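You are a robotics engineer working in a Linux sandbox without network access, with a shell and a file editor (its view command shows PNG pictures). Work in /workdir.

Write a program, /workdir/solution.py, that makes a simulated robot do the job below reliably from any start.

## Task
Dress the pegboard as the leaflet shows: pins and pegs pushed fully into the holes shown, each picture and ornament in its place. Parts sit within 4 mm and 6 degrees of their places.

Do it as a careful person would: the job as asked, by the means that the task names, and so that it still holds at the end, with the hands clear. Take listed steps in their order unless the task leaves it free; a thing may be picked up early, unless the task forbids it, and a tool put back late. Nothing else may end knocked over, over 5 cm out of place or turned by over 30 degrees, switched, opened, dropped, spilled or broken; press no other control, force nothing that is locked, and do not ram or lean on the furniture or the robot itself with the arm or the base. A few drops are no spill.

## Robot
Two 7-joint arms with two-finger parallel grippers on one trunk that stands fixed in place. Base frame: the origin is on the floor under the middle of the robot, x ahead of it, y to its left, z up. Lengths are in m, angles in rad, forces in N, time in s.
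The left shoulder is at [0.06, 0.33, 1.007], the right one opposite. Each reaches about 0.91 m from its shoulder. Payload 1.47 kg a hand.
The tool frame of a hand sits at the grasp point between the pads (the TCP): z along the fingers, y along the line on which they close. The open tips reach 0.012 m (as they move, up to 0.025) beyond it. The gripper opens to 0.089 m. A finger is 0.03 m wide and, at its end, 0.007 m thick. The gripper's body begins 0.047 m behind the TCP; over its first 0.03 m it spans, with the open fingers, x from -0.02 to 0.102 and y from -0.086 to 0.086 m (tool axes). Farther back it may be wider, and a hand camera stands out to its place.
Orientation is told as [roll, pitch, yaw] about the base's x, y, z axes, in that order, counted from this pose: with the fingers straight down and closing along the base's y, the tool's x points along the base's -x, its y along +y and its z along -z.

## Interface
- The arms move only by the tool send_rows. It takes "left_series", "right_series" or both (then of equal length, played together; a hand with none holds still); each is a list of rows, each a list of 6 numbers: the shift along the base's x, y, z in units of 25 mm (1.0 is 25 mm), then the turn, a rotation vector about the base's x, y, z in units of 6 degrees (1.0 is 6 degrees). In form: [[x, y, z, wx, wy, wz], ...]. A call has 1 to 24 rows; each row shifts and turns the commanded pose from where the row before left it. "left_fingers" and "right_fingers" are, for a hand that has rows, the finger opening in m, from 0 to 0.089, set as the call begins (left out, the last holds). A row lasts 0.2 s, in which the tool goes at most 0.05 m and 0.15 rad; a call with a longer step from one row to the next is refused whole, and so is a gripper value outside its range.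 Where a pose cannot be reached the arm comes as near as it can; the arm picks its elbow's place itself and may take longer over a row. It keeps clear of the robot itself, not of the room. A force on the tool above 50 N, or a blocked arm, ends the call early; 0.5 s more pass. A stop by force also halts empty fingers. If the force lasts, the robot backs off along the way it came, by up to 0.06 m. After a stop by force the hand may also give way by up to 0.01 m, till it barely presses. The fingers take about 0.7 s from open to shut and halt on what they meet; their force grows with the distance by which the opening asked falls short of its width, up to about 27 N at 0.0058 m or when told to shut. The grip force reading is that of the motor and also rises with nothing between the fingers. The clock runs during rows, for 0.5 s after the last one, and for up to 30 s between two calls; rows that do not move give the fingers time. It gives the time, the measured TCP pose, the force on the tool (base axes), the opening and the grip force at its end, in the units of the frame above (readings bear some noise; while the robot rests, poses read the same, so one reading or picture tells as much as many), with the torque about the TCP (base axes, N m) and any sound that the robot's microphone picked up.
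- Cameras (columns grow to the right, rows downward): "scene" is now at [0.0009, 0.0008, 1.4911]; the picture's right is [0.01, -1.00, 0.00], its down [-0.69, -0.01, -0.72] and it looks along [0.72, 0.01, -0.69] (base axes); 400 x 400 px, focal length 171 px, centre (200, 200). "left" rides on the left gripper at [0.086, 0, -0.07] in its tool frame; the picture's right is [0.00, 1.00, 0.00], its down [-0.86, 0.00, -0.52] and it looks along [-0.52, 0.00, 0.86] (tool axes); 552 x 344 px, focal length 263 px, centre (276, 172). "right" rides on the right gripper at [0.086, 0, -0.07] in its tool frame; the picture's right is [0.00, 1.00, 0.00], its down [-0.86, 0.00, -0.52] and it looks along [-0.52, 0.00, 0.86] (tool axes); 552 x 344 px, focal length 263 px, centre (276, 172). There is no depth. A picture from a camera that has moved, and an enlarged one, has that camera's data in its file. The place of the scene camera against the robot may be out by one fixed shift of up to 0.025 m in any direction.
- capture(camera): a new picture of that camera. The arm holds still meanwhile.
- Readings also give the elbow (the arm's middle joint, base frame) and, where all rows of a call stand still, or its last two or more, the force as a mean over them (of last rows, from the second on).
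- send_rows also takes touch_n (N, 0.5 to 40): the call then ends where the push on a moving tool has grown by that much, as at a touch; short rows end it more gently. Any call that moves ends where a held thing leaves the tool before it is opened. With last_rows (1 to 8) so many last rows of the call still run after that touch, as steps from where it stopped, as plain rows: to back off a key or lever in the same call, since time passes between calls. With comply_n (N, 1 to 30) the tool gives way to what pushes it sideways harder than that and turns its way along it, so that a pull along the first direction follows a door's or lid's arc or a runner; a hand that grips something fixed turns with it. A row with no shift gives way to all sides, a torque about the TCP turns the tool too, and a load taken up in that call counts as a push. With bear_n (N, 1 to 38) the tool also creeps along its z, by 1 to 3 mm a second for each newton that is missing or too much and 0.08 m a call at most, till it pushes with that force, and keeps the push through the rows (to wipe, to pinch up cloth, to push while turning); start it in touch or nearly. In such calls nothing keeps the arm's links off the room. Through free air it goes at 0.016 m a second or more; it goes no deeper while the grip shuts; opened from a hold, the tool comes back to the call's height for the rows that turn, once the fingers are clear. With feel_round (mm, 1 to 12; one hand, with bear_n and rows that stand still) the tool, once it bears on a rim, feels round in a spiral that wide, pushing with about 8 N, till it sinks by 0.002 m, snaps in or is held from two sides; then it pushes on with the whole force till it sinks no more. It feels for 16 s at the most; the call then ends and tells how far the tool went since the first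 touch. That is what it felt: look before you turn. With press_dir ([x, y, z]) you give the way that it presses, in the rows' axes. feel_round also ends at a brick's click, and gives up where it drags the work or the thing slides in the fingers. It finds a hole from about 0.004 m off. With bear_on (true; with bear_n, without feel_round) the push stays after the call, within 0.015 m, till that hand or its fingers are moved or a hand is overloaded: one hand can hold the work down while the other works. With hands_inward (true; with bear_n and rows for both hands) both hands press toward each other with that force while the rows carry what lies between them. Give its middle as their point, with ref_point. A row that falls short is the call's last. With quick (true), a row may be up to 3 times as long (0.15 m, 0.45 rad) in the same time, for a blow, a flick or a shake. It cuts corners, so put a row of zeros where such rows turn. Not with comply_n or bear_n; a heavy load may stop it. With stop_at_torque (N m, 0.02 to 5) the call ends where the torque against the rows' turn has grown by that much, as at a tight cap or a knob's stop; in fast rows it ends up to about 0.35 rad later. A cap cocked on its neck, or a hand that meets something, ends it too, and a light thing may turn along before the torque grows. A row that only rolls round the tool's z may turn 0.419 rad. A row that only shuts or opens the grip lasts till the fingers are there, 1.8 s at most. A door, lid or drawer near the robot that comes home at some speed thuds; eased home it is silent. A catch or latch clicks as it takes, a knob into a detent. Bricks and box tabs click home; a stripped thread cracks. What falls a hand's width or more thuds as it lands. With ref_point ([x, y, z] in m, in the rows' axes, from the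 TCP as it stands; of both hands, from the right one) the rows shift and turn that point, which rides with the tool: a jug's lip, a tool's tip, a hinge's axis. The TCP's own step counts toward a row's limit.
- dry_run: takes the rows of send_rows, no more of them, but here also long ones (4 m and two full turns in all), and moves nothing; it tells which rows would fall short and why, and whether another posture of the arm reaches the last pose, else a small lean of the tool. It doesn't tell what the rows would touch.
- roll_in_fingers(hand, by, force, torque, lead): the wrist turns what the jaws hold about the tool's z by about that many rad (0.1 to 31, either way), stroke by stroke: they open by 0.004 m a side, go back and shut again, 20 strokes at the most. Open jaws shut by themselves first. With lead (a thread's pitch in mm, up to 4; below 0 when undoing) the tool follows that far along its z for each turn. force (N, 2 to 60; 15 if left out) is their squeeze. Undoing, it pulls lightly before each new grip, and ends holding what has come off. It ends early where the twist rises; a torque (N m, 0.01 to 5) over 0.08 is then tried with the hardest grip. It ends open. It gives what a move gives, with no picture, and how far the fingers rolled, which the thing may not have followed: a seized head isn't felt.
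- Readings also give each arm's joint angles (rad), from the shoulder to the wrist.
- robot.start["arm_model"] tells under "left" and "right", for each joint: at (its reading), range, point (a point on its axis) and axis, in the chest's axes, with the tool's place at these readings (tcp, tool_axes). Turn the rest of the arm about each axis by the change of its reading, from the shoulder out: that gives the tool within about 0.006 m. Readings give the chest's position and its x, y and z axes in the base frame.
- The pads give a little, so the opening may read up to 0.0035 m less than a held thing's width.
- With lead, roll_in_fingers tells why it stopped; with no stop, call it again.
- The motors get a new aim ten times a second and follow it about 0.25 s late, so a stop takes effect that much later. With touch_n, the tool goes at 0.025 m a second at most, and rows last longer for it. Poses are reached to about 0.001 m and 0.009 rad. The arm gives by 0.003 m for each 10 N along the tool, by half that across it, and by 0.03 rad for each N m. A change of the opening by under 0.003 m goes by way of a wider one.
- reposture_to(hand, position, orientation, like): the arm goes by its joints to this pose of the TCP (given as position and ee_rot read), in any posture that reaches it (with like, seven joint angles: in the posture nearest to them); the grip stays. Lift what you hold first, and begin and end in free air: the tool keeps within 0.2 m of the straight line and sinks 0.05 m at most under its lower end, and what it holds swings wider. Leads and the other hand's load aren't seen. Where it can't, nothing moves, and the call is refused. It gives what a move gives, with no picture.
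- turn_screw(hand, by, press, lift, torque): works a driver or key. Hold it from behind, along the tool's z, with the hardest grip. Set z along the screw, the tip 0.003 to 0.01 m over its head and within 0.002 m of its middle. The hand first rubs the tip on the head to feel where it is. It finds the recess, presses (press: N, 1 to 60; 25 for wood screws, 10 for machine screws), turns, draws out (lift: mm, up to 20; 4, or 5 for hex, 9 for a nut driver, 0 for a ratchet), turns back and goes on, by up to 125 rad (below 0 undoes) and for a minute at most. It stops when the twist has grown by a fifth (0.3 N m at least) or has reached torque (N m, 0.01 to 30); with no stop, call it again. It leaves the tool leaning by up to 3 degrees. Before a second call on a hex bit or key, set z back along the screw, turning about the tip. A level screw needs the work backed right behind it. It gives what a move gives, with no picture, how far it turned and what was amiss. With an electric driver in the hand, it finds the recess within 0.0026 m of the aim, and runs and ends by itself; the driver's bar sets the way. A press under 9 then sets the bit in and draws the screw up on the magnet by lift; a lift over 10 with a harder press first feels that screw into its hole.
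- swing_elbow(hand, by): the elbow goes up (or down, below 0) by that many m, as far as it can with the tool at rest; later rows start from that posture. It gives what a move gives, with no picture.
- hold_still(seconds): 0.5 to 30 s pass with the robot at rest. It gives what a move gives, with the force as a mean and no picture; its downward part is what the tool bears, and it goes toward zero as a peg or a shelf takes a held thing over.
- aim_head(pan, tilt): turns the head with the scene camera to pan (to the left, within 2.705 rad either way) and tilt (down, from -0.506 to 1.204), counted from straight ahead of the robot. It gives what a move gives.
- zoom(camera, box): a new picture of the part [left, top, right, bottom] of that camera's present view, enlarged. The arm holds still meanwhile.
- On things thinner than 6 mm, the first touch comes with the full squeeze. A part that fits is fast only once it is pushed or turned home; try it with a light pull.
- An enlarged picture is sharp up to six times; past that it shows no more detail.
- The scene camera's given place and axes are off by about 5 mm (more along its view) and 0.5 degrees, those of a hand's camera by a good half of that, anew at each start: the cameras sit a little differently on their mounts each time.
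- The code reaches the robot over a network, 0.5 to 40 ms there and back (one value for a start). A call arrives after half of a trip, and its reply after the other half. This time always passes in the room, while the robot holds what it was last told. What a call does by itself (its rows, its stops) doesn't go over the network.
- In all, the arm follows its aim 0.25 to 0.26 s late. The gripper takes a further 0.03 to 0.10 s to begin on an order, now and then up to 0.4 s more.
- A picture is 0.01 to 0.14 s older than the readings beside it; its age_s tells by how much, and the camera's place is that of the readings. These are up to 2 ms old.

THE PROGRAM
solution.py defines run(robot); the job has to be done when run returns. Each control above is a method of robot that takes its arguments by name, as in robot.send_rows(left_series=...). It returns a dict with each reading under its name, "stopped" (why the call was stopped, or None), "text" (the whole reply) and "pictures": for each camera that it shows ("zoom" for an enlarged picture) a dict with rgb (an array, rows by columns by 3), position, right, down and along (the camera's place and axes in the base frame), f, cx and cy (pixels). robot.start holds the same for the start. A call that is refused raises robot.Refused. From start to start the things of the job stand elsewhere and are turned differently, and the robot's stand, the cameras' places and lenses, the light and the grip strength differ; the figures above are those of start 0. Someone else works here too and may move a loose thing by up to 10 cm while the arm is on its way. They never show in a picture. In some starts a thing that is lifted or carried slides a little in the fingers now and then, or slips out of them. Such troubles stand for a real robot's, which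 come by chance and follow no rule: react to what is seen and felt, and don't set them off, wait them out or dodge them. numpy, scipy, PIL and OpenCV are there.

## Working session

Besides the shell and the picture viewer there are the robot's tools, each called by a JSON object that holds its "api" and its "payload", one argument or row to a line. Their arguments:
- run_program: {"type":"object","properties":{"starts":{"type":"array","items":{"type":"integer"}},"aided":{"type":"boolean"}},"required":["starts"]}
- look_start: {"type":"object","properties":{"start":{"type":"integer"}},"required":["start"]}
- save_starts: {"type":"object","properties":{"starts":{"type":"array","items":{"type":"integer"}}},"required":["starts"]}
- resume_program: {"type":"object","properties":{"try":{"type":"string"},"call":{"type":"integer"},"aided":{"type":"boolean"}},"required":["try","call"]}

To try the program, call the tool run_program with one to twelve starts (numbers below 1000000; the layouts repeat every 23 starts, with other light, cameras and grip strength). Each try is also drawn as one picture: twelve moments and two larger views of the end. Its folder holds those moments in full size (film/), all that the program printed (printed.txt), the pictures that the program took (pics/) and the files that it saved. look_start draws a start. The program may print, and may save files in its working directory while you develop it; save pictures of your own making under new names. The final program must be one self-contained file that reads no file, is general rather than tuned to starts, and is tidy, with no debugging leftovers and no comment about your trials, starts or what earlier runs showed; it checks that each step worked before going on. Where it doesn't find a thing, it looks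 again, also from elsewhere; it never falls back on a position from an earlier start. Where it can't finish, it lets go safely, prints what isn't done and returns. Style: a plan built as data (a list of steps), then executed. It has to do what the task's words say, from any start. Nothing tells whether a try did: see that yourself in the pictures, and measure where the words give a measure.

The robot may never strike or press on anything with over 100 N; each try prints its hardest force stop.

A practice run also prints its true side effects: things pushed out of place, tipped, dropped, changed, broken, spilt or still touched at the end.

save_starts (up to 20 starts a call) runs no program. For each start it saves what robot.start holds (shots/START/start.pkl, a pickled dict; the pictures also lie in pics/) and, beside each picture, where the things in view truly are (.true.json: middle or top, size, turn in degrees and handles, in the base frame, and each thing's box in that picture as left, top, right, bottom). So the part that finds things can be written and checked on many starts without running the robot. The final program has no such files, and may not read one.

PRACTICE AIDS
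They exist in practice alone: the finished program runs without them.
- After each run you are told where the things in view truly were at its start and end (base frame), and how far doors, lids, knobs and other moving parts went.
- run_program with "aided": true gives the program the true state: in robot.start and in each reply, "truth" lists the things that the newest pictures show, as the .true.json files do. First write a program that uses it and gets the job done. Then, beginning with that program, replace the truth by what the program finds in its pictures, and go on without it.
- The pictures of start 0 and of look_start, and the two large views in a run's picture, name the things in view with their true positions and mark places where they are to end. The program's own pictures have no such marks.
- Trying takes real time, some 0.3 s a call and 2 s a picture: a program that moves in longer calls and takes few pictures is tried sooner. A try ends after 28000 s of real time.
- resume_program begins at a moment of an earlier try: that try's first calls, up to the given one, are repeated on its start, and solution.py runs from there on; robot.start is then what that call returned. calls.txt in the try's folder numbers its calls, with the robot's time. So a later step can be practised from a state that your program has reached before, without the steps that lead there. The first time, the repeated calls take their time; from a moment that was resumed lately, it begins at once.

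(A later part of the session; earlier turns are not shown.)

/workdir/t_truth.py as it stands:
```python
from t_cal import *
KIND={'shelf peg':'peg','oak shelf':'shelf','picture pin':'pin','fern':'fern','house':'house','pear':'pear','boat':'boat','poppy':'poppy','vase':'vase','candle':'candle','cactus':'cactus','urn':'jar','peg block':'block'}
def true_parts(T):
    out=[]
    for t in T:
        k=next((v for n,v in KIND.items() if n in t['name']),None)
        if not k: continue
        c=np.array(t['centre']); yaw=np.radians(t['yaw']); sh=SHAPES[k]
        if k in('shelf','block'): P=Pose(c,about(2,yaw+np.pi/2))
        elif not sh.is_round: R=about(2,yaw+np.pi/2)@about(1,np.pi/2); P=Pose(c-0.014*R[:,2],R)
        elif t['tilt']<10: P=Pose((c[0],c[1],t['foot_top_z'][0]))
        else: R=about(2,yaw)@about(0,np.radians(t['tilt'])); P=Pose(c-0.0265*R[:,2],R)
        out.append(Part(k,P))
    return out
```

```bash
cd /workdir && cat src/d_arm.py src/e_eyes.py
```

```text
# ---------------------------------------------------------------------------------------------- moving an arm

def cheapest_path(costs, is_clear):
    """Nodes from node 0 to node 1 over edges that are clear, with needless ones left out; or None."""
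    for _ in range(150):
        before, path = dijkstra(costs, indices=0, return_predecessors=True)[1], [1]
        while before[path[0]] >= 0:
            path.insert(0, before[path[0]])
        blocked = next((edge for edge in zip(path, path[1:]) if not is_clear(*edge)), None)
        if blocked is None:
            short = path[:1]
            while short[-1] != 1:
                short.append(next(node for node in reversed(path) if is_clear(short[-1], node)))
            return short if short[0] == 0 else None
        costs[blocked] = np.inf
    return None


class Arm:
    """One arm: its readings, its planning and its moves."""

    def __init__(self, job, side):
        self.job, self.side = job, side
        start = job.robot.start
        self.chain = Chain(start["arm_model"][side], start["chest position"])
        self.outward = np.sign(self.chain.shoulder[1])
        self.load, self.grip, self.width = None, None, None
        self.random = np.random.default_rng(0)

    def reading(self, name):
        return np.array(self.job.reply[f"{self.side}_{name}"], float)

    @property
    def pose(self):
        return Pose(self.reading("position"), from_angles(self.reading("ee_rot")))

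    @property
    def q(self):
        return self.reading("joint angles")

    @property
    def opening(self):
        return float(self.reading("grip_width"))

    @property
    def other(self):
        return next(arm for arm in self.job.arms if arm is not self)

    def balls(self):
        """The balls of the hand and of what it holds, in the tool frame."""
        balls = hand_balls(self.opening)
        if self.load:
            held = self.load.shape.balls
            balls = np.vstack([balls, np.c_[self.grip(held[:, :3]), held[:, 3]]])
        return balls

    def solids(self, q=None):
        """The whole arm, as it stands or in a posture, as obstacles for the other one."""
        centres, radii = self.chain.link_balls((self.q if q is None else q)[None])
        pose = self.pose if q is None else self.chain.pose(q)
        boxes = [(Pose(centre), np.full(3, 0.85 * radius), True) for centre, radius in zip(centres[0], radii)]
        return boxes + [(pose @ Pose((0, 0, -0.12)), np.array([0.045, 0.07, 0.145]), False),
                        (pose @ Pose((0.07, 0, -0.08)), np.array([0.035, 0.02, 0.03]), False)]

    # -- planning

    def link_clearance(self, q, room):
        centres, radii = self.chain.link_balls(q)
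        return (room.distance(centres) - radii).min(1)

    def clearance(self, q, room, balls):
        """Least clearance of the links, the hand and its load, for each posture."""
        _, _, tcp, _, axes = self.chain.frames(q)
        centres = np.einsum("nij,bj->nbi", axes, balls[:, :3]) + tcp[:, None]
        return np.minimum((room.distance(centres) - balls[:, 3]).min(1), self.link_clearance(q, room))

    def strain(self, q):
        """How awkward postures are: near a joint's end or full stretch, with the elbow low or inward."""
        elbow, wrist, _, _, _ = self.chain.frames(q)
        elbow, wrist = elbow - self.chain.shoulder, wrist - self.chain.shoulder
        return (4 * np.maximum(0.5 - self.chain.slack(q), 0) + 2 * np.maximum(1.1 - q[:, 3], 0)
                + 5 * np.maximum(0.15 - elbow[:, 2], 0) + 3 * np.maximum(0.25 - abs(q[:, 1]), 0)
                + 4 * np.maximum(self.outward * (0.6 * wrist[:, 1] - elbow[:, 1]), 0) + 3 * np.maximum(-q[:, 5], 0))

    def postures(self, pose, room, near=None):
        """Clear postures at a pose and their costs, the cheapest first."""
        q = self.chain.postures(pose)
        if len(q):
            q = q[self.link_clearance(q, room) > 0.012]
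        if not len(q):
            return q, np.zeros(0)
        cost = self.strain(q) + 0.15 * np.linalg.norm(q - (self.q if near is None else near), axis=1)
        order = np.argsort(cost)
        return q[order], cost[order]

    def posture_for(self, poses, room, near=None):
        """A posture at the first pose from which straight moves reach the others, and its cost; or None."""
        options, costs = self.postures(poses[0], room, near)
        course = [a.towards(b, share) for a, b in zip(poses, poses[1:]) for share in (0.5, 1.0)]
        for q, cost in list(zip(options, costs))[:24:4]:
            trail = self.chain.follow(q, course) if course else q[None]
            if trail is not None and self.link_clearance(trail, room).min() > 0.012:
                return q, max(cost, self.strain(trail).max())
        return None

    def route(self, goal, room, over_table):
        """Postures to go through so that moves by the joints reach a goal posture clear of everything, or None."""
        ends, balls = np.array([self.q, goal]), self.balls()
        end_gaps, end_places = self.clearance(ends, room, balls), self.chain.frames(ends)[2]
        front = min(end_places[:, 0].min() - 0.015, self.job.table((TABLE_FRONT + 0.06, 0, 0))[0]) if over_table else 0.2

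        def allowed(q):
            tcp = self.chain.frames(q)[2]
            away = np.linalg.norm(tcp[:, None] - end_places, axis=2)
            wanted = np.minimum((end_gaps - 0.003 + 0.15 * away).min(1), 0.03)
            return (self.clearance(q, room, balls) > wanted) & (tcp[:, 0] > min(front, end_places[:, 0].min() - 0.015))

        @functools.cache
        def is_clear(a, b):
            return allowed(np.linspace(nodes[a], nodes[b], int(abs(nodes[b] - nodes[a]).max() / 0.04) + 3)).all()

        nodes = ends
        if is_clear(0, 1):
            return [goal]
        for spread in (0.15, 0.4, 0.9):
            shares = self.random.uniform(-0.1, 1.1, (200, 1)).clip(0, 1)
            noise = self.random.normal(0, spread, (200, 7)) * self.random.uniform(0, 1, (200, 1))
            places = end_places[0] + shares * (end_places[1] - end_places[0])
            places += self.random.uniform((-0.15, -0.06, -0.03), (0.08, 0.06, 0.08 + 0.15 * spread), (200, 3))
            vias = self.chain.drawn_to(ends[0] + shares * (goal - ends[0]) + noise, places)
            nodes = np.vstack([nodes, vias[allowed(vias)]])
            heights = self.chain.frames(nodes)[2][:, 2]
            costs = cdist(nodes, nodes, "sqeuclidean") + 0.3 + 3 * np.maximum(heights - end_places[:, 2].max(), 0)
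            if path := cheapest_path(costs, is_clear):
                return nodes[path[1:]]
        return None

    # -- moves

    def send(self, rows, opening=None, **options):
        """Play rows given in metres and radians; return why they were stopped, if they were."""
        series = (np.array(rows, float) / ([0.025] * 3 + [np.radians(6)] * 3)).tolist()
        for first in range(0, len(series), 24):
            arguments = {f"{self.side}_series": series[first:first + 24], **options}
            if opening is not None:
                arguments[f"{self.side}_fingers"] = float(np.clip(opening, 0, WIDE_OPEN))
            if self.job.call("send_rows", **arguments)["stopped"]:
                break
        return self.job.reply["stopped"]

    def rows_to(self, goal, stride):
        here = self.pose
        change = np.r_[goal.p - here.p, turn_of(goal.R @ here.R.T)]
        count = int(max(np.linalg.norm(change[:3]) / stride, np.linalg.norm(change[3:]) / 0.1)) + 1
        return [change / count] * count

    def move(self, goal, opening=None, stride=0.025, exact=False):
        """Go straight to a pose through free air."""
        for _ in range(3):
            stopped = self.send(self.rows_to(goal, stride) + [np.zeros(6)] * 2, opening)
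            if stopped and "left the tool" not in stopped:
                raise Setback(f"the {self.side} arm was stopped: {stopped}")
            distance, angle = self.pose.gap(goal)
            if distance < (0.0004 if exact else 0.003) and angle < (0.005 if exact else 0.02):
                return
        if distance > 0.003 or angle > 0.03:
            raise Setback(f"the {self.side} arm falls short of a pose")

    def feel(self, shift, force, stride=0.004):
        """Move slowly until the push grows by `force`; return whether it did."""
        return bool(self.send(self.rows_to(self.pose.shifted(shift), stride), touch_n=force))

    def fingers(self, opening):
        self.send([np.zeros(6)] * 5, opening)
        return self.opening

    def swing(self, goal, depth=0):
        """Go to a posture by the joints, in smaller legs if the robot refuses."""
        start, pose = self.q, self.chain.pose(goal)
        try:
            reply = self.job.call("reposture_to", hand=self.side, position=pose.p.tolist(),
                                  orientation=to_angles(pose.R), like=goal.tolist())
        except self.job.robot.Refused as refusal:
            if depth == 3:
                raise Setback(f"the {self.side} arm cannot change its posture: {refusal}") from None
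            self.swing((start + goal) / 2, depth + 1)
            self.swing(goal, depth + 1)
            return
        if reply["stopped"]:
            raise Setback(f"the {self.side} arm was stopped: {reply['stopped']}")

    def travel(self, goal):
        """Go to a posture by a route that is clear of everything."""
        room = self.job.room(self)
        route = self.route(goal, room, over_table=True) if self.load else None
        if route is None and (route := self.route(goal, room, over_table=False)) is None:
            raise Setback(f"no clear way for the {self.side} arm")
        for posture in route:
            self.swing(posture)

    def go(self, pose):
        """Travel to a pose in the best posture; False if there is none."""
        room = self.job.room(self)
        found = room.clearance([pose], self.balls()).min() > 0.01 and self.posture_for([pose], room)
        if found:
            self.travel(found[0])
        return bool(found)

    def park(self):
        """Get out of the way of the other arm and of the head camera."""
        place = self.chain.shoulder + (0.2, 0.2 * self.outward, 0.1)
        if np.linalg.norm(self.pose.p - place) > 0.02:
            room = self.job.room(self)
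            poses = [Pose(place, about(2, yaw) @ FINGERS_DOWN) for yaw in np.arange(8) * np.pi / 4]
            options = [option for pose in poses if (option := self.posture_for([pose], room))]
            if not options:
                raise Setback(f"the {self.side} arm has no room to wait")
            self.travel(min(options, key=lambda option: option[1])[0])


def looking(eye, target, up):
    """The tool pose that puts a hand's camera at `eye`, aimed at `target`, with the camera side towards `up`."""
    along = unit(np.subtract(target, eye))
    right = unit(np.cross(along, up))
    return Pose(eye, np.c_[right, np.cross(along, right), along]) @ CAMERA_MOUNT.inv


# ---------------------------------------------------------------------------------------------- what the robot knows

class Bench:
    """The robot, the board and the parts, and the looks that keep track of them."""

    def __init__(self, robot):
        self.robot, self.reply = robot, robot.start
        self.arms = [Arm(self, side) for side in HANDS]
        self.mounts = {arm.side: arm.pose.inv @ stated_pose(robot.start["pictures"][arm.side]) for arm in self.arms}
        self.mounts["scene"] = Pose()
        self.wide_views = {camera: View(camera, picture, stated_pose(picture), {camera: Pose()})
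                           for camera, picture in robot.start["pictures"].items()}
        self.board, self.parts = None, []

    def call(self, name, **arguments):
        self.reply = getattr(self.robot, name)(**arguments)
        for arm in self.arms:
            if arm.load:
                arm.load.pose = arm.pose @ arm.grip
                if arm.opening < arm.width - 0.006 or "left the tool" in (self.reply["stopped"] or ""):
                    lost, arm.load = arm.load, None
                    self.parts.remove(lost)
                    raise Setback(f"the {lost.kind} slipped out of the fingers")
        return self.reply

    @property
    def table(self):
        return self.board @ Pose((0, 0, -TABLE_BELOW_TOP_ROW))

    def room(self, arm=None, without=None):
        """What an arm must keep clear of; with no arm, just the things."""
        if self.board is None:
            unknown = [(Pose((1, 0, 0.5)), np.array([0.55, 2, 0.38]), False),
                       (Pose((1, 0, 0.5)), np.array([0.3, 2, 0.62]), False)]
            return Room(unknown + arm.other.solids())
        solids = fixtures(self.board) + [solid for part in self.parts if part is not without
                                         and not (arm and part is arm.load) for solid in part.solids()]
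        if not self.parts:
            solids.append((self.table, np.array([0.31, 1.5, 0.1]), False))
        return Room(solids + (arm.other.solids() if arm else []))

    # -- pictures

    def picture(self, camera, points=None):
        """A picture of a camera's whole view, or enlarged to show some points."""
        arm = next((arm for arm in self.arms if arm.side == camera), None)
        if points is None:
            picture = self.robot.capture(camera=camera)["pictures"][camera]
        else:
            wide = self.wide_views[camera]
            pixels = wide.project(points, arm.pose @ self.mounts[camera] if arm else wide.pose)
            low, high = pixels.min(0), pixels.max(0)
            half = wide.size / 2 * np.clip(((high - low) / wide.size).max(), 1 / 6, 1)
            centre = np.clip((low + high) / 2, half, wide.size - half)
            picture = self.robot.zoom(camera=camera, box=[*map(float, centre - half), *map(float, centre + half)])
            picture = picture["pictures"]["zoom"]
        if arm:
            return View(camera, picture, arm.pose, self.mounts, arm.opening)
        return View(camera, picture, stated_pose(picture), self.mounts)

    def close_ups(self, part, margin):
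        """Enlarged pictures of a part from both hands."""
        offsets = margin * np.vstack([np.eye(3), -np.eye(3)])
        points = (part.pose(part.shape.vertices[::5])[:, None] + offsets).reshape(-1, 3)
        return [self.picture(side, points) for side in HANDS]

    def screens(self, part):
        """What may hide a part from a camera."""
        solids = [solid for other in self.parts if other is not part for solid in other.solids()]
        return Room(fixtures(self.board) + solids + [solid for arm in self.arms
                                                     for solid in finger_solids(arm.pose, arm.opening)])

    def watch(self, arm, point, rises=(0.13, 0.22)):
        """Bring a free hand to look at a point from its own side."""
        other = Room(arm.other.solids())
        for back, aside, rise, up in itertools.product((0.15, 0.24), (0.27, 0.37), rises, (Z, -X, X)):
            tool = looking(point + (-back, aside * arm.outward, rise), point - 0.03 * up, up)
            if other.clearance([tool], arm.balls()).min() > 0.06 and (arm.pose.gap(tool)[0] < 0.003 or arm.go(tool)):
                return

    def view_from(self, arm, eye, target, up):
        """A hand camera's picture from a place in the board's frame, or None if it can't get there."""
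        if not arm.go(looking(self.board(eye), self.board(target), up)):
            return None
        self.call("hold_still", seconds=0.5)
        return self.picture(arm.side)

    # -- the first looks

    def find_board(self):
        """Find the board with the head camera, then calibrate all three cameras on its holes."""
        for arm in self.arms:
            arm.park()
        self.call("aim_head", pan=0.0, tilt=0.65)
        self.call("hold_still", seconds=0.5)
        self.wide_views["scene"] = self.picture("scene")
        view = self.picture("scene", np.array([[0.8, -0.4, 0.8], [0.8, 0.55, 1.1]]))
        self.board, _ = search_board(view, [(0.72, 0.95), (-0.25, 0.4), (1.0, 1.1), (-0.08, 0.08)], 0.004)
        sightings = [self.sight_holes(self.picture("scene", self.board([[0, -0.24, -0.25], [0, 0.24, 0.04]])), 0.024)[1]]
        play = 0.04
        for arm in self.arms:
            side = np.array([1, arm.outward, 1])
            for eye, target, up in [((-0.32, 0.08, -0.06), (0, 0.02, -0.08), -Z), ((-0.22, 0.2, -0.06), (0, 0, -0.1), Y),
                                    ((-0.22, 0.04, 0.03), (0, 0.08, -0.07), Z), ((-0.17, 0.1, -0.05), (0, 0.1, -0.1), -Y)]:
                if view := self.view_from(arm, eye * side, target * side, up * side):
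                    seen, sighting = self.sight_holes(view, play)
                    sightings.append(sighting)
                    if play > 0.02:
                        self.board, play = seen, 0.014
            arm.park()
        sightings = [sighting for sighting in sightings if len(sighting[1]) >= 4]
        self.board, mounts, misfit = calibrate(sightings, self.board, self.mounts)
        if len(sightings) < 6 or misfit > 1.5:
            raise Setback("the board's holes do not show clearly")
        self.mounts.update(mounts)

    def sight_holes(self, view, play):
        yaw = turn_of(self.board.R)[2]
        seen, _ = search_board(view, [(c - play, c + play) for c in self.board.p] + [(yaw - 0.04, yaw + 0.04)], 0.002)
        return seen, (view, *measure_holes(view, seen, 0.005))

    def survey(self):
        """Find all loose parts anew."""
        for arm in self.arms:
            arm.park()
        self.call("hold_still", seconds=0.5)
        views = [self.picture("scene", self.table([(x, y + dy, z) for x, z in ((-0.33, 0), (0, 0.055))
                                                   for dy in (-0.17, 0.17)])) for y in (-0.48, -0.16, 0.16, 0.48)]
        for arm in self.arms:
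            arm.fingers(WIDE_OPEN)
            for y in arm.outward * np.array([0.14, 0.42]):
                views.append(self.view_from(arm, (-0.1, y, 0.07), (-0.185, y, -TABLE_BELOW_TOP_ROW), X))
            arm.park()
        survey = Survey([view for view in views if view], self.table)
        for part in self.parts:
            if part.step or any(part is arm.load for arm in self.arms):
                survey.add(part)
        for anyhow in (False, True):
            for kind in SHAPES:
                while sum(part.kind == kind for part in survey.known) < STOCK[kind]:
                    part = survey.find(kind, fixtures(self.board), anyhow)
                    if part is None:
                        break
                    survey.add(part)
        self.parts = survey.known
```

```bash
cd /workdir && cat src/e_plan.py src/z_dev.py
```

```text
# ---------------------------------------------------------------------------------------------- planning the moves

# For each action, a part's offsets from its place (board axes): where it is looked at, and where feeling begins.
WAYS_IN = {
    "push in": [(-0.05, 0, 0), (-0.025, 0, 0)],
    "hang": [(-0.055, 0, 0.008), (-0.03, 0, 0.008)],
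    "lay on": [(-0.03, 0, 0.025), (-0.002, 0, 0.011)],
    "stand": [(-0.02, 0, 0.03), (0, 0, 0.004)],
}
HOVER, LIFT = 0.06, 0.06
SAG = 0.05  # the angle by which the pegs' play in their holes lets a shelf tip forward
# Offsets by which a part is taken off the table: straight up, or first out from under something.
WAYS_UP = [[(0, 0, LIFT)], [(0, 0, 0.006), (-0.04, 0, 0.006), (-0.075, 0, 0.012), (-0.075, 0, LIFT)]]
Reach = namedtuple("Reach", "arm grasp pose opening q cost way", defaults=[()])  # an arm at a part with this pose


def backed(tool, distance=HOVER):
    return tool @ Pose((0, 0, -distance))


def hand_gap(room, tools, opening):
    """By how much a hand keeps more than the least allowed distance from things."""
    gaps = room.clearance(tools, hand_balls(min(opening, WIDE_OPEN)))
    return min(gaps[:, :PAD_BALLS].min() - 0.0005, gaps[:, PAD_BALLS:].min() - 0.003)


def gap_between_hands(first, second):
    """The clearance of two hands that open and draw back from two grasps on one part."""
    clouds = []
    for grasp in (first, second):
        balls = np.vstack([hand_balls(grasp.width + play) for play in (0, 0.01)])
        clouds.append(np.vstack([np.c_[backed(grasp.pose, back)(balls[:, :3]), balls[:, 3]] for back in (0, 0.02)]))
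    a, b = clouds
    return (np.linalg.norm(a[:, None, :3] - b[:, :3], axis=2) - a[:, None, 3] - b[:, 3]).min()


class Planner(Bench):
    """Chooses hands, grasps and postures."""

    def place_of(self, step):
        if step.action == "push in":
            return self.board @ Pose((HOLE_DEPTH, step.y, step.z), about(1, -np.pi / 2))
        if step.action == "hang":
            return self.board @ Pose(np.array([-0.009, step.y, step.z - 0.008]) - SHAPES[step.kind].ring)
        height = SHELF_THICKNESS / 2 if step.action == "lay on" else SHELF_THICKNESS
        return self.board @ Pose((0.012, step.y, step.z), about(1, -SAG)) @ Pose((-0.04, 0, height))

    def loose(self, kind):
        return [part for part in self.parts if part.kind == kind and not part.step]

    def reach(self, arm, grasp, poses, course, room, near=None):
        """The best way for an arm to have a grasp on a part at one of some poses and go `course(tool)`, or None."""
        options = []
        for pose in poses:
            tool = pose @ grasp.pose
            if np.linalg.norm(tool.p - arm.chain.shoulder) > 0.93 or hand_gap(room, course(tool), grasp.width) < 0:
                continue
            stations = [backed(tool, back) for back in (0, 0.012, 0.03, HOVER)]
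            gaps = {play: hand_gap(room, stations, grasp.width + 2 * play) for play in (0.0025, 0.005, 0.009)}
            play = max(gaps, key=lambda play: min(gaps[play], play - 0.001))
            if gaps[play] >= 0 and len(costs := arm.postures(tool, room, near)[1]):
                tightness = 250 * max(0.006 - min(gaps[play], play), 0)
                options.append((costs[0] + tightness, tightness, pose, grasp.width + 2 * play))
        for _, tightness, pose, opening in sorted(options, key=lambda option: option[0])[:5]:
            if found := arm.posture_for(course(pose @ grasp.pose), room, near):
                return Reach(arm, grasp, pose, opening, found[0], found[1] + tightness)
        return None

    def plan_pick(self, arm, part, grasp):
        room = self.room(without=part)
        at_rest = room.clearance([part.pose], part.shape.balls)[0]
        free = at_rest > -part.shape.balls[:, 3]
        for way in WAYS_UP:
            way = np.array(way) @ self.board.R.T
            passed = np.vstack([np.linspace(a, b, 5) for a, b in zip([0 * Z, *way], way)])
            gaps = room.clearance([part.pose.shifted(offset) for offset in passed], part.shape.balls).min(0)
            if (gaps > np.minimum(at_rest - 0.003, 0))[free].all():
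                pick = self.reach(arm, grasp, [part.pose @ twin for twin in part.shape.twins],
                                  lambda tool: [backed(tool), tool, *map(tool.shifted, way)], room)
                if pick:
                    return pick._replace(way=way, cost=pick.cost + 0.5 * (len(way) > 1))
        return None

    def plan_fit(self, arm, part, grasp, step, near=None):
        def course(tool):
            return [tool.shifted(self.board.R @ offset) for offset in WAYS_IN[step.action]] + [tool, backed(tool)]

        poses = [self.place_of(step) @ twin for twin in part.shape.twins if twin.R[2, 2] > 0]
        return self.reach(arm, grasp, poses, course, self.room(without=part), near)

    def can_fit(self, step, part):
        """The first reach, by the ease of its grasp, that fits a part in a step's place; or None."""
        fits = (self.plan_fit(arm, part, grasp, step) for grasp in sorted(part.shape.grasps, key=lambda g: g.cost)
                for arm in self.arms)
        return next(filter(None, fits), None)

    def plan_press(self, arm, part):
        """A reach that has the shut fingertips on the head of a pin or peg, or None."""
        press = grasp((0, 0, part.shape.vertices[:, 2].max() / MM), -Z, X, 0, 0, 0)
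        return self.reach(arm, press, [part.pose @ twin for twin in part.shape.twins[:16]],
                          lambda tool: [backed(tool), tool], self.room(without=part))

    def plan_put(self, arm, part, grasp, pose, tilt=0, rise=0):
        """A reach that lets go of a part at a resting pose, or tilted towards the fingers' tips and above it."""
        poses = [pose @ twin @ Pose(R=turn(tilt * grasp.pose.R[:, 1])) for twin in part.shape.twins]
        level = pose(part.shape.vertices)[:, 2].min() + rise
        poses = [tilted.shifted((level - tilted(part.shape.vertices)[:, 2].min()) * Z) for tilted in poses]
        return self.reach(arm, grasp, poses, lambda tool: [tool.shifted(LIFT * Z), tool, backed(tool)],
                          self.room(without=part))

    def plan_direct(self, step, parts):
        """The cheapest (part, pick) after which the same hand can do the step, or None."""
        best = (np.inf, None)
        for grasp in sorted(SHAPES[step.kind].grasps, key=lambda grasp: grasp.cost):
            for arm in self.arms:
                if grasp.cost + 1 > best[0]:
                    return best[1]
                picks = [(part, pick) for part in parts if (pick := self.plan_pick(arm, part, grasp))]
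                if picks:
                    part, pick = min(picks, key=lambda pair: pair[1].cost)
                    fit = self.plan_fit(arm, part, grasp, step)
                    if fit and grasp.cost + pick.cost + fit.cost < best[0]:
                        best = grasp.cost + pick.cost + fit.cost, (part, pick)
        return best[1]

    def picks(self, parts):
        """All (part, pick), the cheapest first."""
        found = [(part, pick) for part in parts for arm in self.arms for grasp in part.shape.grasps
                 if (pick := self.plan_pick(arm, part, grasp))]
        return sorted(found, key=lambda pair: pair[1].cost + pair[1].grasp.cost)

    def plan_handover(self, giver, part, held, step):
        """The giver's and the taker's reach at a meeting after which the taker can do the step, or None."""
        taker, room, options = giver.other, self.room(without=part), []
        for grasp in part.shape.grasps:
            turned = [grasp._replace(pose=twin @ grasp.pose) for twin in part.shape.twins]
            gaps = [(gap, other) for other in turned if (gap := gap_between_hands(held, other)) > 0.003]
            if gaps and (fit := self.plan_fit(taker, part, grasp, step)):
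                options += [(grasp.cost + fit.cost + 100 * max(0.015 - gap, 0), other) for gap, other in gaps]
        place = self.table((-0.17, np.clip(-self.board.p[1], -0.4, 0.4), 0.15))
        turnings = [about(2, yaw) @ cube for cube in Rotation.create_group("O").as_matrix() for yaw in (-0.5, 0, 0.5)]
        meetings = [Pose(place + rise * Z, R) @ Pose(-part.shape.middle) for R in turnings for rise in (0, 0.06)]
        gives = [give for pose in meetings
                 if (give := self.reach(giver, held, [pose], lambda tool: [tool, backed(tool)], room))]
        best = (np.inf, None)
        for cost, grasp in sorted(options, key=lambda option: option[0])[:6]:
            for give in gives:
                effort = cost + give.cost + 8 * (give.pose.p[2] - place[2]) + 1 - (give.pose.R @ part.pose.R.T)[2, 2]
                take = effort < best[0] and self.reach(taker, grasp, [give.pose], lambda tool: [backed(tool), tool], room)
                if take and effort + take.cost < best[0]:
                    if min(taker.link_clearance(take.q[None], Room(giver.solids(give.q))),
                           giver.link_clearance(give.q[None], Room(taker.solids(take.q)))) > 0.03:
                        best = effort + take.cost, (give._replace(opening=held.width + 0.01),
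                                                    take._replace(opening=grasp.width + 0.01))
        return best[1]

    def plan_fetch(self, step, parts):
        """A (part, pick) after which one hand or both can do the step, or None."""
        if not self.can_fit(step, parts[0]):
            return None
        return self.plan_direct(step, parts) or next(
            ((part, pick) for part, pick in self.picks(parts)[:4]
             if self.plan_handover(pick.arm, part, pick.grasp, step)), None)

    def would_serve(self, step, moves):
        """Whether the step could be done if some parts lay at other poses."""
        real = {part: part.pose for part in moves}
        for part, pose in moves.items():
            part.pose = pose
        plan = self.plan_fetch(step, self.loose(step.kind))
        for part, pose in real.items():
            part.pose = pose
        return plan is not None

    def free_spots(self, part, step, way):
        """Poses on the table with room round them, the handiest for a step first."""
        room = Room(fixtures(self.board)[1:] + [solid for other in self.parts if other is not part
                                                for solid in other.solids()])
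        yaws = [0] if way.turns == 1 else np.arange(4) * np.pi / 2 if part.shape.is_round else [0]
        poses = [self.table @ Pose((x, y, 0), about(2, yaw)) @ way.pose for x in (-0.24, -0.2, -0.16, -0.12)
                 for y in np.arange(-0.48, 0.49, 0.03) for yaw in yaws]
        gaps = room.clearance(poses, part.shape.balls).min(1)
        handy = self.place_of(next(own for own in [step, *PLAN] if own.kind == part.kind)).p[1] / 2
        ranked = sorted(((min(gap, 0.04) - 0.1 * abs(pose.p[1] - handy), pose) for gap, pose in zip(gaps, poses)
                         if gap > 0.008), key=lambda pair: -pair[0])
        return [pose for _, pose in ranked]

    def plan_put_aside(self, arm, part, grasp, step):
        """A reach that sets the held part down anywhere, if it can be as such parts usually stand; or None."""
        tilts = [0.12] if part.shape.is_round else [0.2, 0.4, 0.7, 1.0]
        manners = [(0, 0), (0, 0.005)] + [(side * tilt, 0.003) for tilt in tilts for side in (1, -1)]
        options = [(way, manner) for way in part.shape.rests for manner in manners] + [(part.shape.rests[-1], (0, 0.02))]
        spots = {way: self.free_spots(part, step, way)[:60:2] for way in part.shape.rests}
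        puts = (self.plan_put(arm, part, grasp, pose, *manner) for way, manner in options for pose in spots[way])
        return next(filter(None, puts), None)

    def plan_move(self, step, part, other_moves):
        """A (part, pick, put) after which, together with other moves, the step can be done; or None."""
        picks = [pick for _, pick in self.picks([part])[:8]]
        way = max(part.shape.rests, key=lambda way: way.pose.R[2] @ part.pose.R[2])
        for pose in self.free_spots(part, step, way)[:24] if picks else []:
            puts = ((pick, self.plan_put(pick.arm, part, pick.grasp, pose)) for pick in picks)
            pick, put = next((pair for pair in puts if pair[1]), (None, None))
            if put and self.would_serve(step, {**other_moves, part: pose}):
                return part, pick, put
        return None

    def plan_shift(self, step, parts):
        """A move of one of a step's parts to where it can be used from, or None."""
        moves = (self.plan_move(step, part, {}) for part in parts)
        return next(filter(None, moves), None) if self.can_fit(step, parts[0]) else None

    def plan_clearing(self, step, parts):
        """A move of another loose part that is in a step's way, or None."""
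        spots = [part.middle for part in parts] if self.can_fit(step, parts[0]) else [self.place_of(step).p]
        others = [other for other in self.parts if not other.step and other.shape.grasps and other not in parts]
        gone = {}
        for other in sorted(others, key=lambda other: Room(other.solids()).distance(np.array(spots)).min())[:5]:
            gone[other] = other.pose.shifted(-Z)
            if self.would_serve(step, gone):
                return self.plan_move(step, other, gone)
        return None

    def plan_drag(self, step, parts):
        """A (part, reach, shift) that slides a flat part, by fingertips on top, to where it can be gripped."""
        parts = [part for part in parts if not part.shape.is_round and self.can_fit(step, part)]
        shifts = [self.board.R @ (x, y, 0) for x in (0, -0.03, -0.05, -0.07, -0.09, 0.03)
                  for y in (0, 0.03, -0.03, 0.06, -0.06)]
        for shift, part in itertools.product(sorted(shifts, key=np.linalg.norm)[1:], parts):
            room = self.room(without=part)
            rim = part.pose(np.vstack([np.linspace(face, np.roll(face, 1, 0), 20) for face in part.shape.faces]))
            rim = rim.reshape(-1, 3) * (1, 1, 0) + (self.table.p[2] + 0.004) * Z
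            swept = rim + np.linspace(0.2, 1, 6)[:, None, None] * shift
            if (room.distance(swept).min() < 0.001 or self.board.inv(swept)[..., 0].min() < TABLE_FRONT
                    or not self.would_serve(step, {part: part.pose.shifted(shift)})):
                continue
            top = part.pose.p * (1, 1, 0) + part.pose(part.shape.vertices)[:, 2].max() * Z
            spread = 0.07 if part.kind == "shelf" else 0.0
            for lean, arm, side in itertools.product((0.3, 0.55, 0.8), self.arms, (1, -1)):
                axes = self.board.R @ about(1, -lean) @ FINGERS_DOWN @ about(2, np.pi * (side > 0))
                tool = Pose(top - axes @ (-0.015 * side, 0, tip_depth(spread)), axes)
                press = Grasp(part.pose.inv @ tool, spread, 0)
                if reach := self.reach(arm, press, [part.pose], lambda tool: [backed(tool), tool, tool.shifted(shift)],
                                       room):
                    return part, reach, shift + 0.009 * unit(shift)
        return None


import pickle, traceback, time as _time
np.set_printoptions(precision=1, suppress=True, linewidth=200)
ONLY = None
NAMES = {'peg': 'shelf peg', 'shelf': 'oak shelf', 'pin': 'picture pin', 'jar': 'urn'}
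class Dev(Job):
    def __init__(self, robot):
        self.log = []; self.out = open('notes.txt', 'w'); self.truth = []; self.n = 0; self.last = 0
        outer = self
        class Spy:
            def __getattr__(s, name):
                a = getattr(robot, name)
                if not callable(a) or name == 'Refused': return a
                def f(**k):
                    r = a(**k); outer.n += 1
                    if name in ('capture', 'zoom'): outer.truth = (r.get('truth') or []) + (outer.truth if outer.last == outer.n - 1 else []); outer.last = outer.n
                    if r.get('stopped'): 'as much as was asked' in r['stopped'] or outer.say('  stop', name, r['stopped'][:110], r['left_position'], r['right_position'])
                    if 'ound' in r['text'] or 'hear' in r['text']: outer.say('  sound', [l for l in r['text'].split('\n') if 'ound' in l or 'hear' in l][0][:150])
                    return r
                return f
        super().__init__(Spy())
    def say(self, *a): print(f"[{self.n} {self.reply['clock']:.0f}s]", *a, file=self.out, flush=True)
    def picture(self, camera, points=None):
        v = super().picture(camera, points)
        arm = next((a for a in self.arms if a.side == camera), None)
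        self.log.append(dict(n=self.n, cam=camera, jpg=cv2.imencode('.png', v.rgb)[1], f=v.f, centre=v.centre, carrier=(v.carrier.p, v.carrier.R), opening=arm.opening if arm else None,
                             truth=self.truth, parts=[(p.kind, p.pose.p, p.pose.R, bool(p.step), bool(arm and p is arm.load)) for p in self.parts]))
        return v
    def true(self, part):
        c = [t for t in self.truth if NAMES.get(part.kind, part.kind) in t['name']]
        if not c: return 'no truth'
        t = min(c, key=lambda t: np.linalg.norm(t['centre'] - part.middle))
        return f"true-believed {(t['centre'] - part.middle + (part.kind == 'candle') * 0.0025 * part.pose.R[:, 2]) * 1000} yaw {t['yaw']} tilt {t['tilt']}"
    def note(self, what, *a):
        if what in ('plan', 'shift', 'drag', 'fit', 'meet', 'back'):
            s = a[0]
            self.say(what.upper() if what in ('plan', 'shift', 'drag', 'back') else '  ' + what, s.kind, round(s.y, 3), round(s.z, 3), *[f"| {p.arm.side} cost {p.grasp.cost:.1f}+{p.cost:.1f} open {p.opening*1000:.0f} z{(p.pose @ p.grasp.pose).R[:, 2]} x{(p.pose @ p.grasp.pose).R[:, 0]}" for p in a[1:]])
        elif what in ('pick', 'placed'):
            part, pose, share = a; new = Part(part.kind, pose)
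            self.say(' ', what, part.kind, (new.middle - (self.place_of(part.step)(part.shape.middle) if part.step else part.middle)) * 1000, 'share', share and round(share, 2), self.true(new))
        elif what == 'grip':
            old, new, share = a; part = next(x.load for x in self.arms if x.load); m = part.shape.middle
            self.say('  grip', (new(m) - old(m)) * 1000, np.degrees(turn_of(new.R @ old.R.T)), share and round(share, 2), self.true(Part(part.kind, next(x.pose for x in self.arms if x.load) @ new)))
        elif what == 'SETBACK': self.say(what, *a); print(what, *a)
        elif a and isinstance(a[0], Arm):
            arm = a[0]; self.say(' ', what, 'off', (arm.load.pose.p - self.place_of(self.step).p) * 1000 if arm.load else '', 'F', arm.reading('wrist_force'), 'w', round(arm.opening * 1000, 1))
        else: self.say(' ', what, *[round(x * 1000, 1) if isinstance(x, float) else x for x in a])
    def do(self, step, **a):
        self.step = step
        return super().do(step, **a)
    def survey(self):
        super().survey(); self.say('SURVEY missing', dict(STOCK - Counter(p.kind for p in self.parts)))
    def review(self):
        self.say('REVIEW'); super().review()
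    def save(self):
        pickle.dump(dict(log=self.log, board=(self.board.p, self.board.R), mounts={k: (m.p, m.R) for k, m in self.mounts.items()}), open('log.pkl', 'wb'))

def run(robot):
    j = Dev(robot)
    try:
        j.dress()
        print('not done:', [s.kind for s in j.undone()])
        for a in j.arms: a.park()
        j.picture('scene', j.board([[0, -0.24, -0.25], [0, 0.24, 0.04]]))
    except Exception:
        j.say(traceback.format_exc()); print(traceback.format_exc()[-600:])
    finally:
        j.save()
```

```bash
cd /workdir && cat src/e_job.py
```

```text
# ---------------------------------------------------------------------------------------------- doing the steps

# For each action: the kind that bears the part, how far the part may be found shifted and turned from its
# place, and the offsets up to which it is left as it is (all along the board's axes).
Check = namedtuple("Check", "support shifts turns limits")
CHECKS = {
    "push in": Check(None, (0.014, 0.002, 0.002), (0, 0.06, 0.06), (0.0015, 0.003, 0.003)),
    "hang": Check("pin", (0.012, 0.006, 0.006), (0.12, 0.08, 0), (0.0025, 0.0022, 0.0022)),
    "lay on": Check("peg", (0.01, 0.008, 0.002), (0.02, 0.03, 0.06), (0.002, 0.0024, 0.002)),
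    "stand": Check("shelf", (0.012, 0.012, 0.003), (0, 0, 0), (0.0018, 0.0018, 0.003)),
}
AIMS = np.array([(0, 0, 0)] * 3 + [(0, 0, 1), (0, 1, 0), (0, 0, -1), (0, -1, 0)]) * 0.001
NOTABLE_SLIDE, SEEN = 0.005, 0.4


class Job(Planner):
    """Makes the moves for each step and checks them."""

    # -- taking and leaving

    def hover(self, reach, tool):
        reach.arm.fingers(reach.opening)
        reach.arm.travel(reach.q)
        reach.arm.move(backed(tool))

    def locate(self, arm, part):
        """Measure a part on the table from a hand that hovers over it."""
        pose, share = fit_edges(part.shape, part.pose, [self.picture(arm.side)],
                                on_table(part.shape, part.pose, 0.005), self.room(without=part))
        self.note("pick", part, pose, share)
        if share < SEEN:
            raise Setback(f"the {part.kind} is not where it was")
        part.pose = pose

    def grip(self, arm, part, grasp):
        """Go in from hovering and close the fingers on a part."""
        tool = part.pose @ grasp.pose
        arm.move(backed(tool, 0.03), exact=True)
        if arm.feel(tool.p - arm.pose.p, 5):
            raise Setback(f"the hand met something on its way to the {part.kind}")
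        arm.move(tool, exact=True)
        width = arm.fingers(0)
        self.note("width", width, grasp.width)
        if not -0.0045 < width - grasp.width < 0.002:
            arm.fingers(grasp.width + 0.008)
            raise Setback(f"the fingers did not close on the {part.kind}")
        grip = arm.pose.inv @ part.pose
        arm.load, arm.grip, arm.width = part, grip.shifted(-grip(grasp.pose.p)[1] * Y), width

    def pick(self, part, reach):
        arm = reach.arm
        arm.other.park()
        part.pose = reach.pose
        self.hover(reach, part.pose @ reach.grasp.pose)
        self.locate(arm, part)
        self.grip(arm, part, reach.grasp)
        for pose in map(arm.pose.shifted, reach.way):
            arm.move(pose, stride=0.012)

    def measure_grip(self, arm):
        """Look with both hands at how the part sits in the fingers; return how far it has slid."""
        part, axes, room = arm.load, arm.pose.R.T, self.screens(arm.load)
        pad, ways = arm.pose((0, 0, tip_depth(arm.width) - 0.008)), freedom(0.01 * axes[[0, 2]], [0.16 * axes[1]])
        pose, share = fit_edges(part.shape, part.pose, self.close_ups(part, 0.015), ways, room)
        self.note("grip", arm.pose.inv @ part.pose, arm.pose.inv @ pose, share)
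        if share < 0.55 or part.miss(pose) > NOTABLE_SLIDE:
            views = self.close_ups(part, 0.04)
            guesses = [Pose(pad + slide * axes[2], turn(pivot * axes[1])) @ part.pose.shifted(-pad)
                       for pivot in np.arange(-1.5, 1.6, 0.25) for slide in (0, 0.012)]
            pose, share = max((fit_edges(part.shape, guess, views, ways, room) for guess in [pose, *guesses]),
                              key=lambda fit: fit[1] - min(20 * part.miss(fit[0]), 0.08))
            self.note("grip", arm.pose.inv @ part.pose, arm.pose.inv @ pose, share)
        if share < SEEN:
            return 0
        slid, part.pose, arm.grip = part.miss(pose), pose, arm.pose.inv @ pose
        return slid

    def grip_held(self, arm):
        """Whether the part still shows in the fingers as it was last measured."""
        part, ways = arm.load, freedom(0.002 * np.eye(3), 0.04 * np.eye(3))
        share = fit_edges(part.shape, part.pose, self.close_ups(part, 0.015), ways, self.screens(part))[1]
        self.note("held", share / 10)
        return share > SEEN

    def bring(self, arm, pose, **options):
        """Move the held part straight to a pose."""
        arm.move(pose @ arm.grip.inv, **options)

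    def let_go(self, arm, opening):
        arm.load = None
        arm.fingers(opening)
        arm.move(backed(arm.pose), stride=0.012)

    def put_down(self, step, put=None):
        """Set the held part down on the table, as planned or on any free spot."""
        for _ in range(4):
            arm, grasp = self.holder()
            part = arm.load
            put = put or self.plan_put_aside(arm, part, grasp, step)
            if put is None:
                break
            arm.other.park()
            arm.travel(put.q)
            self.watch(arm.other, put.pose(part.shape.middle) + LIFT / 2 * Z)
            if self.measure_grip(arm) < NOTABLE_SLIDE:
                self.bring(arm, put.pose.shifted(0.012 * Z), stride=0.012)
                arm.feel(-0.016 * Z, 2.5, 0.002)
                return self.let_go(arm, put.opening)
            put = None
        raise Setback(f"the {part.kind} cannot be set down")

    def hand_over(self, give, take):
        giver, taker, part = give.arm, take.arm, give.arm.load
        taker.park()
        giver.travel(give.q)
        giver.move(give.pose @ give.grasp.pose)
        self.hover(take, part.pose @ take.grasp.pose)
        if self.measure_grip(giver) > NOTABLE_SLIDE:
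            return
        self.grip(taker, part, take.grasp)
        self.let_go(giver, give.opening)
        giver.park()

    def drag(self, part, reach, shift):
        arm = reach.arm
        arm.other.park()
        self.hover(reach._replace(opening=reach.grasp.width), part.pose @ reach.grasp.pose)
        self.locate(arm, part)
        arm.move((part.pose @ reach.grasp.pose).shifted(0.008 * Z), stride=0.012)
        arm.feel(-0.016 * Z, 3, 0.002)
        arm.send(arm.rows_to(arm.pose.shifted(shift), 0.006), bear_n=8, press_dir=[0, 0, -1])
        self.note("dragged", arm)
        arm.move(backed(arm.pose))

    def holder(self):
        """The arm that holds a part, and its grasp as it is now."""
        return next(((arm, Grasp(arm.grip.inv, arm.width, 0)) for arm in self.arms if arm.load), (None, None))

    def fetch(self, step, may_wait):
        """Get a part for a step into a hand; one that can't be used from where it lies waits or is moved first."""
        for _ in range(4):
            parts = self.loose(step.kind)
            if not parts:
                raise Setback(f"no {step.kind} is in sight")
            if plan := self.plan_fetch(step, parts):
                self.note("plan", step, plan[1])
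                self.pick(*plan)
                return True
            if may_wait:
                return False
            if plan := self.plan_shift(step, parts) or self.plan_clearing(step, parts):
                self.note("shift", step._replace(kind=plan[0].kind), plan[1])
                self.pick(*plan[:2])
                self.put_down(step, plan[2])
            elif plan := self.plan_drag(step, parts):
                self.note("drag", step, plan[1])
                self.drag(*plan)
            else:
                break
            self.survey()
        raise Setback(f"no way to take a {step.kind} to its place")

    # -- the four actions; each begins a little short of the part's place and tells whether it felt right

    def offset(self, part, step):
        """How far a part is from a step's place, along the board's axes."""
        return (part.middle - self.place_of(step)(part.shape.middle)) @ self.board.R

    def push_in(self, arm, step):
        entered = not arm.feel(self.board.R @ (0.011, 0, 0), 5, 0.002) or self.offset(arm.load, step)[0] > -0.018
        self.note("entered", arm)
        if entered:
            arm.feel(self.board.R @ (0.004 - self.offset(arm.load, step)[0], 0, 0), 12)
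            self.note("pushed", arm)
        return self.offset(arm.load, step)[0] > -0.012

    def hang(self, arm, step):
        arm.feel(self.board.R @ (0.034, 0, 0), 3, 0.003)
        self.note("threaded", arm)
        if self.offset(arm.load, step)[0] < -0.003:
            return False
        arm.feel(-0.009 * Z - self.board.R @ (0.0005, 0, 0), 2, 0.0015)
        self.note("lowered", arm)
        return True

    def lay_on(self, arm, step):
        arm.feel(-0.015 * Z, 2.5, 0.0015)
        self.note("lowered", arm)
        if self.offset(arm.load, step)[2] > 0.003:
            return False
        arm.feel(self.board.R @ (0.007, 0, 0), 5, 0.001)
        self.note("pushed", arm)
        return True

    def stand(self, arm, step):
        touched = arm.feel(-0.009 * Z, 2, 0.001)
        self.note("lowered", arm)
        return touched

    # -- one step

    def carry(self, step):
        """Take the held part to the front of its place, by way of the other hand if need be."""
        for _ in range(4):
            arm, grasp = self.holder()
            part = arm.load
            if part.kind == "peg" and grasp.pose.p[2] < part.shape.middle[2]:
                arm.grip = arm.grip @ part.shape.twins[16]
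                arm, grasp = self.holder()
            if fit := self.plan_fit(arm, part, grasp, step):
                if np.linalg.norm(arm.q - fit.q) > 1:
                    arm.other.park()
                arm.travel(fit.q)
                return fit
            if not (meeting := self.plan_handover(arm, part, grasp, step)):
                break
            self.note("meet", step, *meeting)
            self.hand_over(*meeting)
        raise Setback(f"the {step.kind} cannot be fitted as it is held")

    def fit_in(self, step):
        """Do a step's action with the held part, measuring anew and repeating until it feels right."""
        for aim in AIMS:
            fit = self.carry(step)
            self.note("fit", step, fit)
            arm, part = fit.arm, fit.arm.load
            first, second = [fit.pose.shifted(self.board.R @ (offset + aim)) for offset in WAYS_IN[step.action]]
            self.bring(arm, first)
            self.watch(arm.other, fit.pose(part.shape.middle) - 0.02 * X)
            if self.measure_grip(arm) < NOTABLE_SLIDE:
                self.bring(arm, second, exact=True, stride=0.012)
                tool = arm.pose
                if getattr(self, step.action.replace(" ", "_"))(arm, step) and self.grip_held(arm):
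                    part.step = step
                    self.let_go(arm, fit.opening)
                    part.pose = self.place_of(step)
                    return part
                arm.move(tool, stride=0.008)
                arm.move(tool.shifted(first.p - second.p), stride=0.012)
        raise Setback(f"the {step.kind} does not go into its place")

    def press_home(self, part):
        """Push on the head of a pin or peg with the shut fingertips."""
        presses = [press for arm in self.arms if (press := self.plan_press(arm, part))]
        if not presses:
            raise Setback(f"no way to press the {part.kind} home")
        press = min(presses, key=lambda press: press.cost)
        arm, tool = press.arm, press.pose @ press.grasp.pose
        arm.other.park()
        self.hover(press._replace(opening=0), tool)
        arm.move(backed(tool, 0.005))
        arm.feel(self.board.R @ (HOLE_DEPTH, 0, 0), 15)
        self.note("pressed", arm)
        arm.move(backed(arm.pose), WIDE_OPEN / 2, stride=0.012)
        self.watch(arm.other, part.middle)
        part.pose = self.place_of(part.step)

    def take_back(self, part):
        """Grip a part that is not quite in its place and draw it back the way it came."""
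        step = part.step
        if not (fit := self.can_fit(step, part)):
            raise Setback(f"no way to set the {part.kind} right")
        self.note("back", step, fit)
        arm, part.pose = fit.arm, part.pose @ self.place_of(step).inv @ fit.pose
        arm.other.park()
        self.hover(fit, part.pose @ fit.grasp.pose)
        self.grip(arm, part, fit.grasp)
        part.step, (first, second) = None, np.array(WAYS_IN[step.action]) @ self.board.R.T
        for pose in map(arm.pose.shifted, (second * Z, second, first)):
            arm.move(pose, stride=0.006)

    def inspect(self, part):
        """Measure a placed part with both hands' cameras; one that is not there is forgotten."""
        check, axes = CHECKS[part.step.action], self.board.R.T
        ways = freedom(np.diag(check.shifts) @ axes, np.diag(check.turns) @ axes)
        pose, share = fit_edges(part.shape, part.pose, self.close_ups(part, 0.015), ways[ways.any(1)], self.screens(part))
        self.note("placed", part, pose, share)
        if share < SEEN:
            self.parts.remove(part)
            raise Setback(f"the {part.kind} is not in its place")
        part.pose = pose
        if part.step.action != "stand":
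            part.pose = pose.shifted(-max(self.offset(part, part.step)[0], 0) * axes[0])

    def part_at(self, step):
        return next((part for part in self.parts if part.step is step), None)

    def is_done(self, step, slack=1):
        part = self.part_at(step)
        return bool(part and (abs(self.offset(part, step)) < slack * np.array(CHECKS[step.action].limits)).all()
                    and part.pose.gap(self.place_of(step))[1] < 0.09)

    def do(self, step, may_wait):
        part = self.part_at(step)
        if part and step.action == "push in":
            self.press_home(part)
        else:
            if part:
                self.take_back(part)
            elif not self.fetch(step, may_wait):
                return
            part = self.fit_in(step)
        self.inspect(part)

    def regroup(self, step):
        """Draw back from whatever the hands are near, set down what they hold, and look at the table again."""
        for attempt in range(4):
            try:
                for arm in self.arms:
                    if self.room(arm).clearance([arm.pose], arm.balls()).min() < 0.015 * (1 + attempt):
                        arm.move(backed(arm.pose, 0.04), stride=0.012)
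                if self.holder()[0]:
                    self.put_down(step)
                return self.survey()
            except Setback as setback:
                self.note("SETBACK", setback)
        raise Setback("the hands cannot get clear")

    def work(self, steps):
        """Do the steps of one stage, coming back to those that had to wait or went wrong."""
        for attempt in range(6):
            for step in steps:
                if self.is_done(step, 1 if attempt < 3 else 1.3) or not all(map(self.part_at, supports(step))):
                    continue
                if step.action == "lay on" and any(step in supports(part.step) for part in self.parts if part.step):
                    continue
                try:
                    self.do(step, may_wait=attempt == 0)
                except Setback as setback:
                    self.note("SETBACK", setback)
                    self.regroup(step)

    def review(self):
        """Measure all placed parts again, with a hand looking from each side."""
        for side in (1, -1):
            for arm in self.arms:
                arm.park()
            for arm in self.arms:
                self.watch(arm, self.board((-0.12, 0.11 * side, -0.14)), (0.05, 0.13) if arm.outward == side else (0.22, 0.13))
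            for part in [part for part in self.parts if part.step and (part.step.y >= 0) == (side > 0)]:
                try:
                    self.inspect(part)
                except Setback as setback:
                    self.note("SETBACK", setback)

    def undone(self):
        return [step for step in PLAN if not self.is_done(step, 1.3)]

    def dress(self):
        """Do the plan stage by stage, look it over, and do again what is amiss."""
        self.find_board()
        for _ in range(3):
            self.survey()
            for _, stage in itertools.groupby(PLAN, key=lambda step: step.stage):
                self.work(list(stage))
            self.review()
            if not self.undone():
                break


def supports(step):
    """The steps whose parts bear the part of a step."""
    return [other for other in PLAN if other.kind == CHECKS[step.action].support
            and abs(other.y - step.y) < 0.07 and abs(other.z - step.z) < 0.02]
```

```bash
cd /workdir && ls && cat t_sur.py t_odd.py && cat src/x_drop.py
```

```text
build.sh
lib0.py
montage.py
odd.py
pics
runs
shots
show.sh
solution.py
src
start0
t_board.py
t_cal.py
t_cal2.py
t_cal3.py
t_chk.py
t_col.py
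t_dbg.py
t_l3.py
t_log.py
t_m.py
t_odd.py
t_p2.py
t_plan.py
t_prof.py
t_rect.py
t_shape.py
t_sim.py
t_sur.py
t_tab.py
t_top.py
t_truth.py
v
xk.py
from t_truth import *
from montage import montage
import t_cal
COUNT={'shelf':2,'peg':4,'pin':5}
def views_of(s,tags=('table','top')):
    V,b,T=load(s); out=[]
    for tag,v in V:
        if tag in tags:
            if v.camera!='scene':
                for side in (1,-1): v.blank(v.clear,[v.carrier(finger_corners(0.089)*(1,side,1))],2)
            out.append(v)
    return out,b,true_parts(T)
if __name__=='__main__':
  for s in map(int,sys.argv[1:]):
    views,b,TP=views_of(s); table=b@Pose((0,0,-0.305)); t0=time.time()
    S=Survey(views,table); line=[]
    for kind,shape in SHAPES.items():
        for n in range(STOCK[kind]+1):
            p=S.find(kind,fixtures(b),n==STOCK[kind])
            if n==STOCK[kind]:
                if p: line.append(f'[EXTRA {S.credit:.2f} {b.inv(p.middle).round(2)}]')
                break
            if p is None: line.append('MISSING'); continue
            S.add(p)
            c=[t for t in TP if t.kind==kind]; e=min([np.linalg.norm((t.middle-p.middle)) for t in c],default=np.nan)
            line.append(f"{kind if n==0 else ''} {S.credit:.2f}"+(f"/{e*1000:.1f}" if e>0.0015 and kind!='candle' else ''))
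    print(s,f'{time.time()-t0:.0f}s',*line)
"""Offline: search on the close views of dropped parts."""
from t_log import *
import time
np.set_printoptions(precision=1,suppress=True)
ims=[]
for run in sys.argv[1:]:
    V,b=loadrun(run); C=[v for v in V if isinstance(v.tag,tuple)]
    for i in range(0,len(C)-3,4):
        vs=C[i:i+4]; _,kind,t=vs[0].tag; sh=SHAPES[kind]; t0=time.time()
        S=Survey(vs,b,[],True); c,P=S.search(sh,np.array(t['centre'])+(0.006,-0.006,0.004))
        tilt=np.degrees(np.arccos(P.R[2,2]))
        print(run[-2:],vs[0].n,kind,round(c,2),(P(sh.middle)-t['centre'])*1000,round(tilt),t['tilt'],f'{time.time()-t0:.0f}s',flush=True)
        v=vs[0]; v.parts=[Part(kind,P)]; ims.append(overlay(v,b)[:,100:452].copy())
montage(ims,'v/a.png',6,0.55)

def run(robot):
    j = Dev(robot); rng = np.random.default_rng(int(robot.start['left_position'][0] * 1e4)); tags = []
    def tag(name, views):
        for l in j.log[-views:]: l['tag'] = name
    try:
        j.find_board(); j.survey(); j.step = PLAN[0]
        kinds = ['pin', 'pin', 'peg', 'shelf'] + list(rng.choice(['pear', 'boat', 'house', 'fern', 'poppy'], 3, replace=False)) + list(rng.choice(['vase', 'candle', 'cactus', 'jar'], 2, replace=False))
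        dropped = []
        for kind in rng.permutation(kinds):
            try:
                picks = j.picks(j.loose(kind)[:2])
                if not picks: continue
                part, pick = picks[0]; arm = pick.arm; j.pick(part, pick)
                for _ in range(30):
                    R = about(2, rng.uniform(-0.6, 0.6)) @ about(1, -rng.uniform(0, 1.9)) @ FINGERS_DOWN @ about(2, np.pi * rng.integers(2))
                    if arm.go(Pose(j.table((rng.uniform(-0.19, -0.09), arm.outward * rng.uniform(-0.1, 0.4), rng.uniform(0.1, 0.2))), R)): break
                arm.load = None; j.parts.remove(part); arm.fingers(WIDE_OPEN); dropped.append(kind); arm.park()
            except Setback as e:
                j.say(e)
                for arm in j.arms:
                    arm.load = None; arm.fingers(WIDE_OPEN); arm.send([[0, 0, 0.02, 0, 0, 0]] * 5)
        keep = list(j.parts); j.parts = []; j.say(dropped)
        n = len(j.log); j.survey(); tag('survey', len(j.log) - n)
        T = {}
        for l in j.log[n:]:
            for t in l['truth']: T[(t['name'], *np.round(t['centre'], 3))] = t
        j.parts = []
        for arm in j.arms:
            for y in arm.outward * np.array([0.1, 0.4]):
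                if j.view_from(arm, (-0.36, y, -0.06), (-0.1, y, -TABLE_BELOW_TOP_ROW), Z): tag('front', 1)
            arm.park()
        for t in T.values():
            c = np.array(t['centre']); kind = next((k for k in SHAPES if NAMES.get(k, k) in t['name']), None)
            if kind not in dropped or c[2] < 0.7 or any(p.kind == kind and np.linalg.norm(p.middle - c) < (0.004 if p.shape.is_round else 0.016) for p in keep): continue
            box = c + 0.075 * np.vstack([np.eye(3), -np.eye(3)])
            for rises in ((0.26, 0.2), (0.14, 0.2)):
                for arm in j.arms: j.watch(arm, c, rises)
                for side in HANDS: j.picture(side, box)
                tag(('close', kind, t), 2)
            for arm in j.arms: arm.park()
    except Exception:
        j.say(traceback.format_exc()); print(traceback.format_exc()[-600:])
    finally:
        j.save()
```

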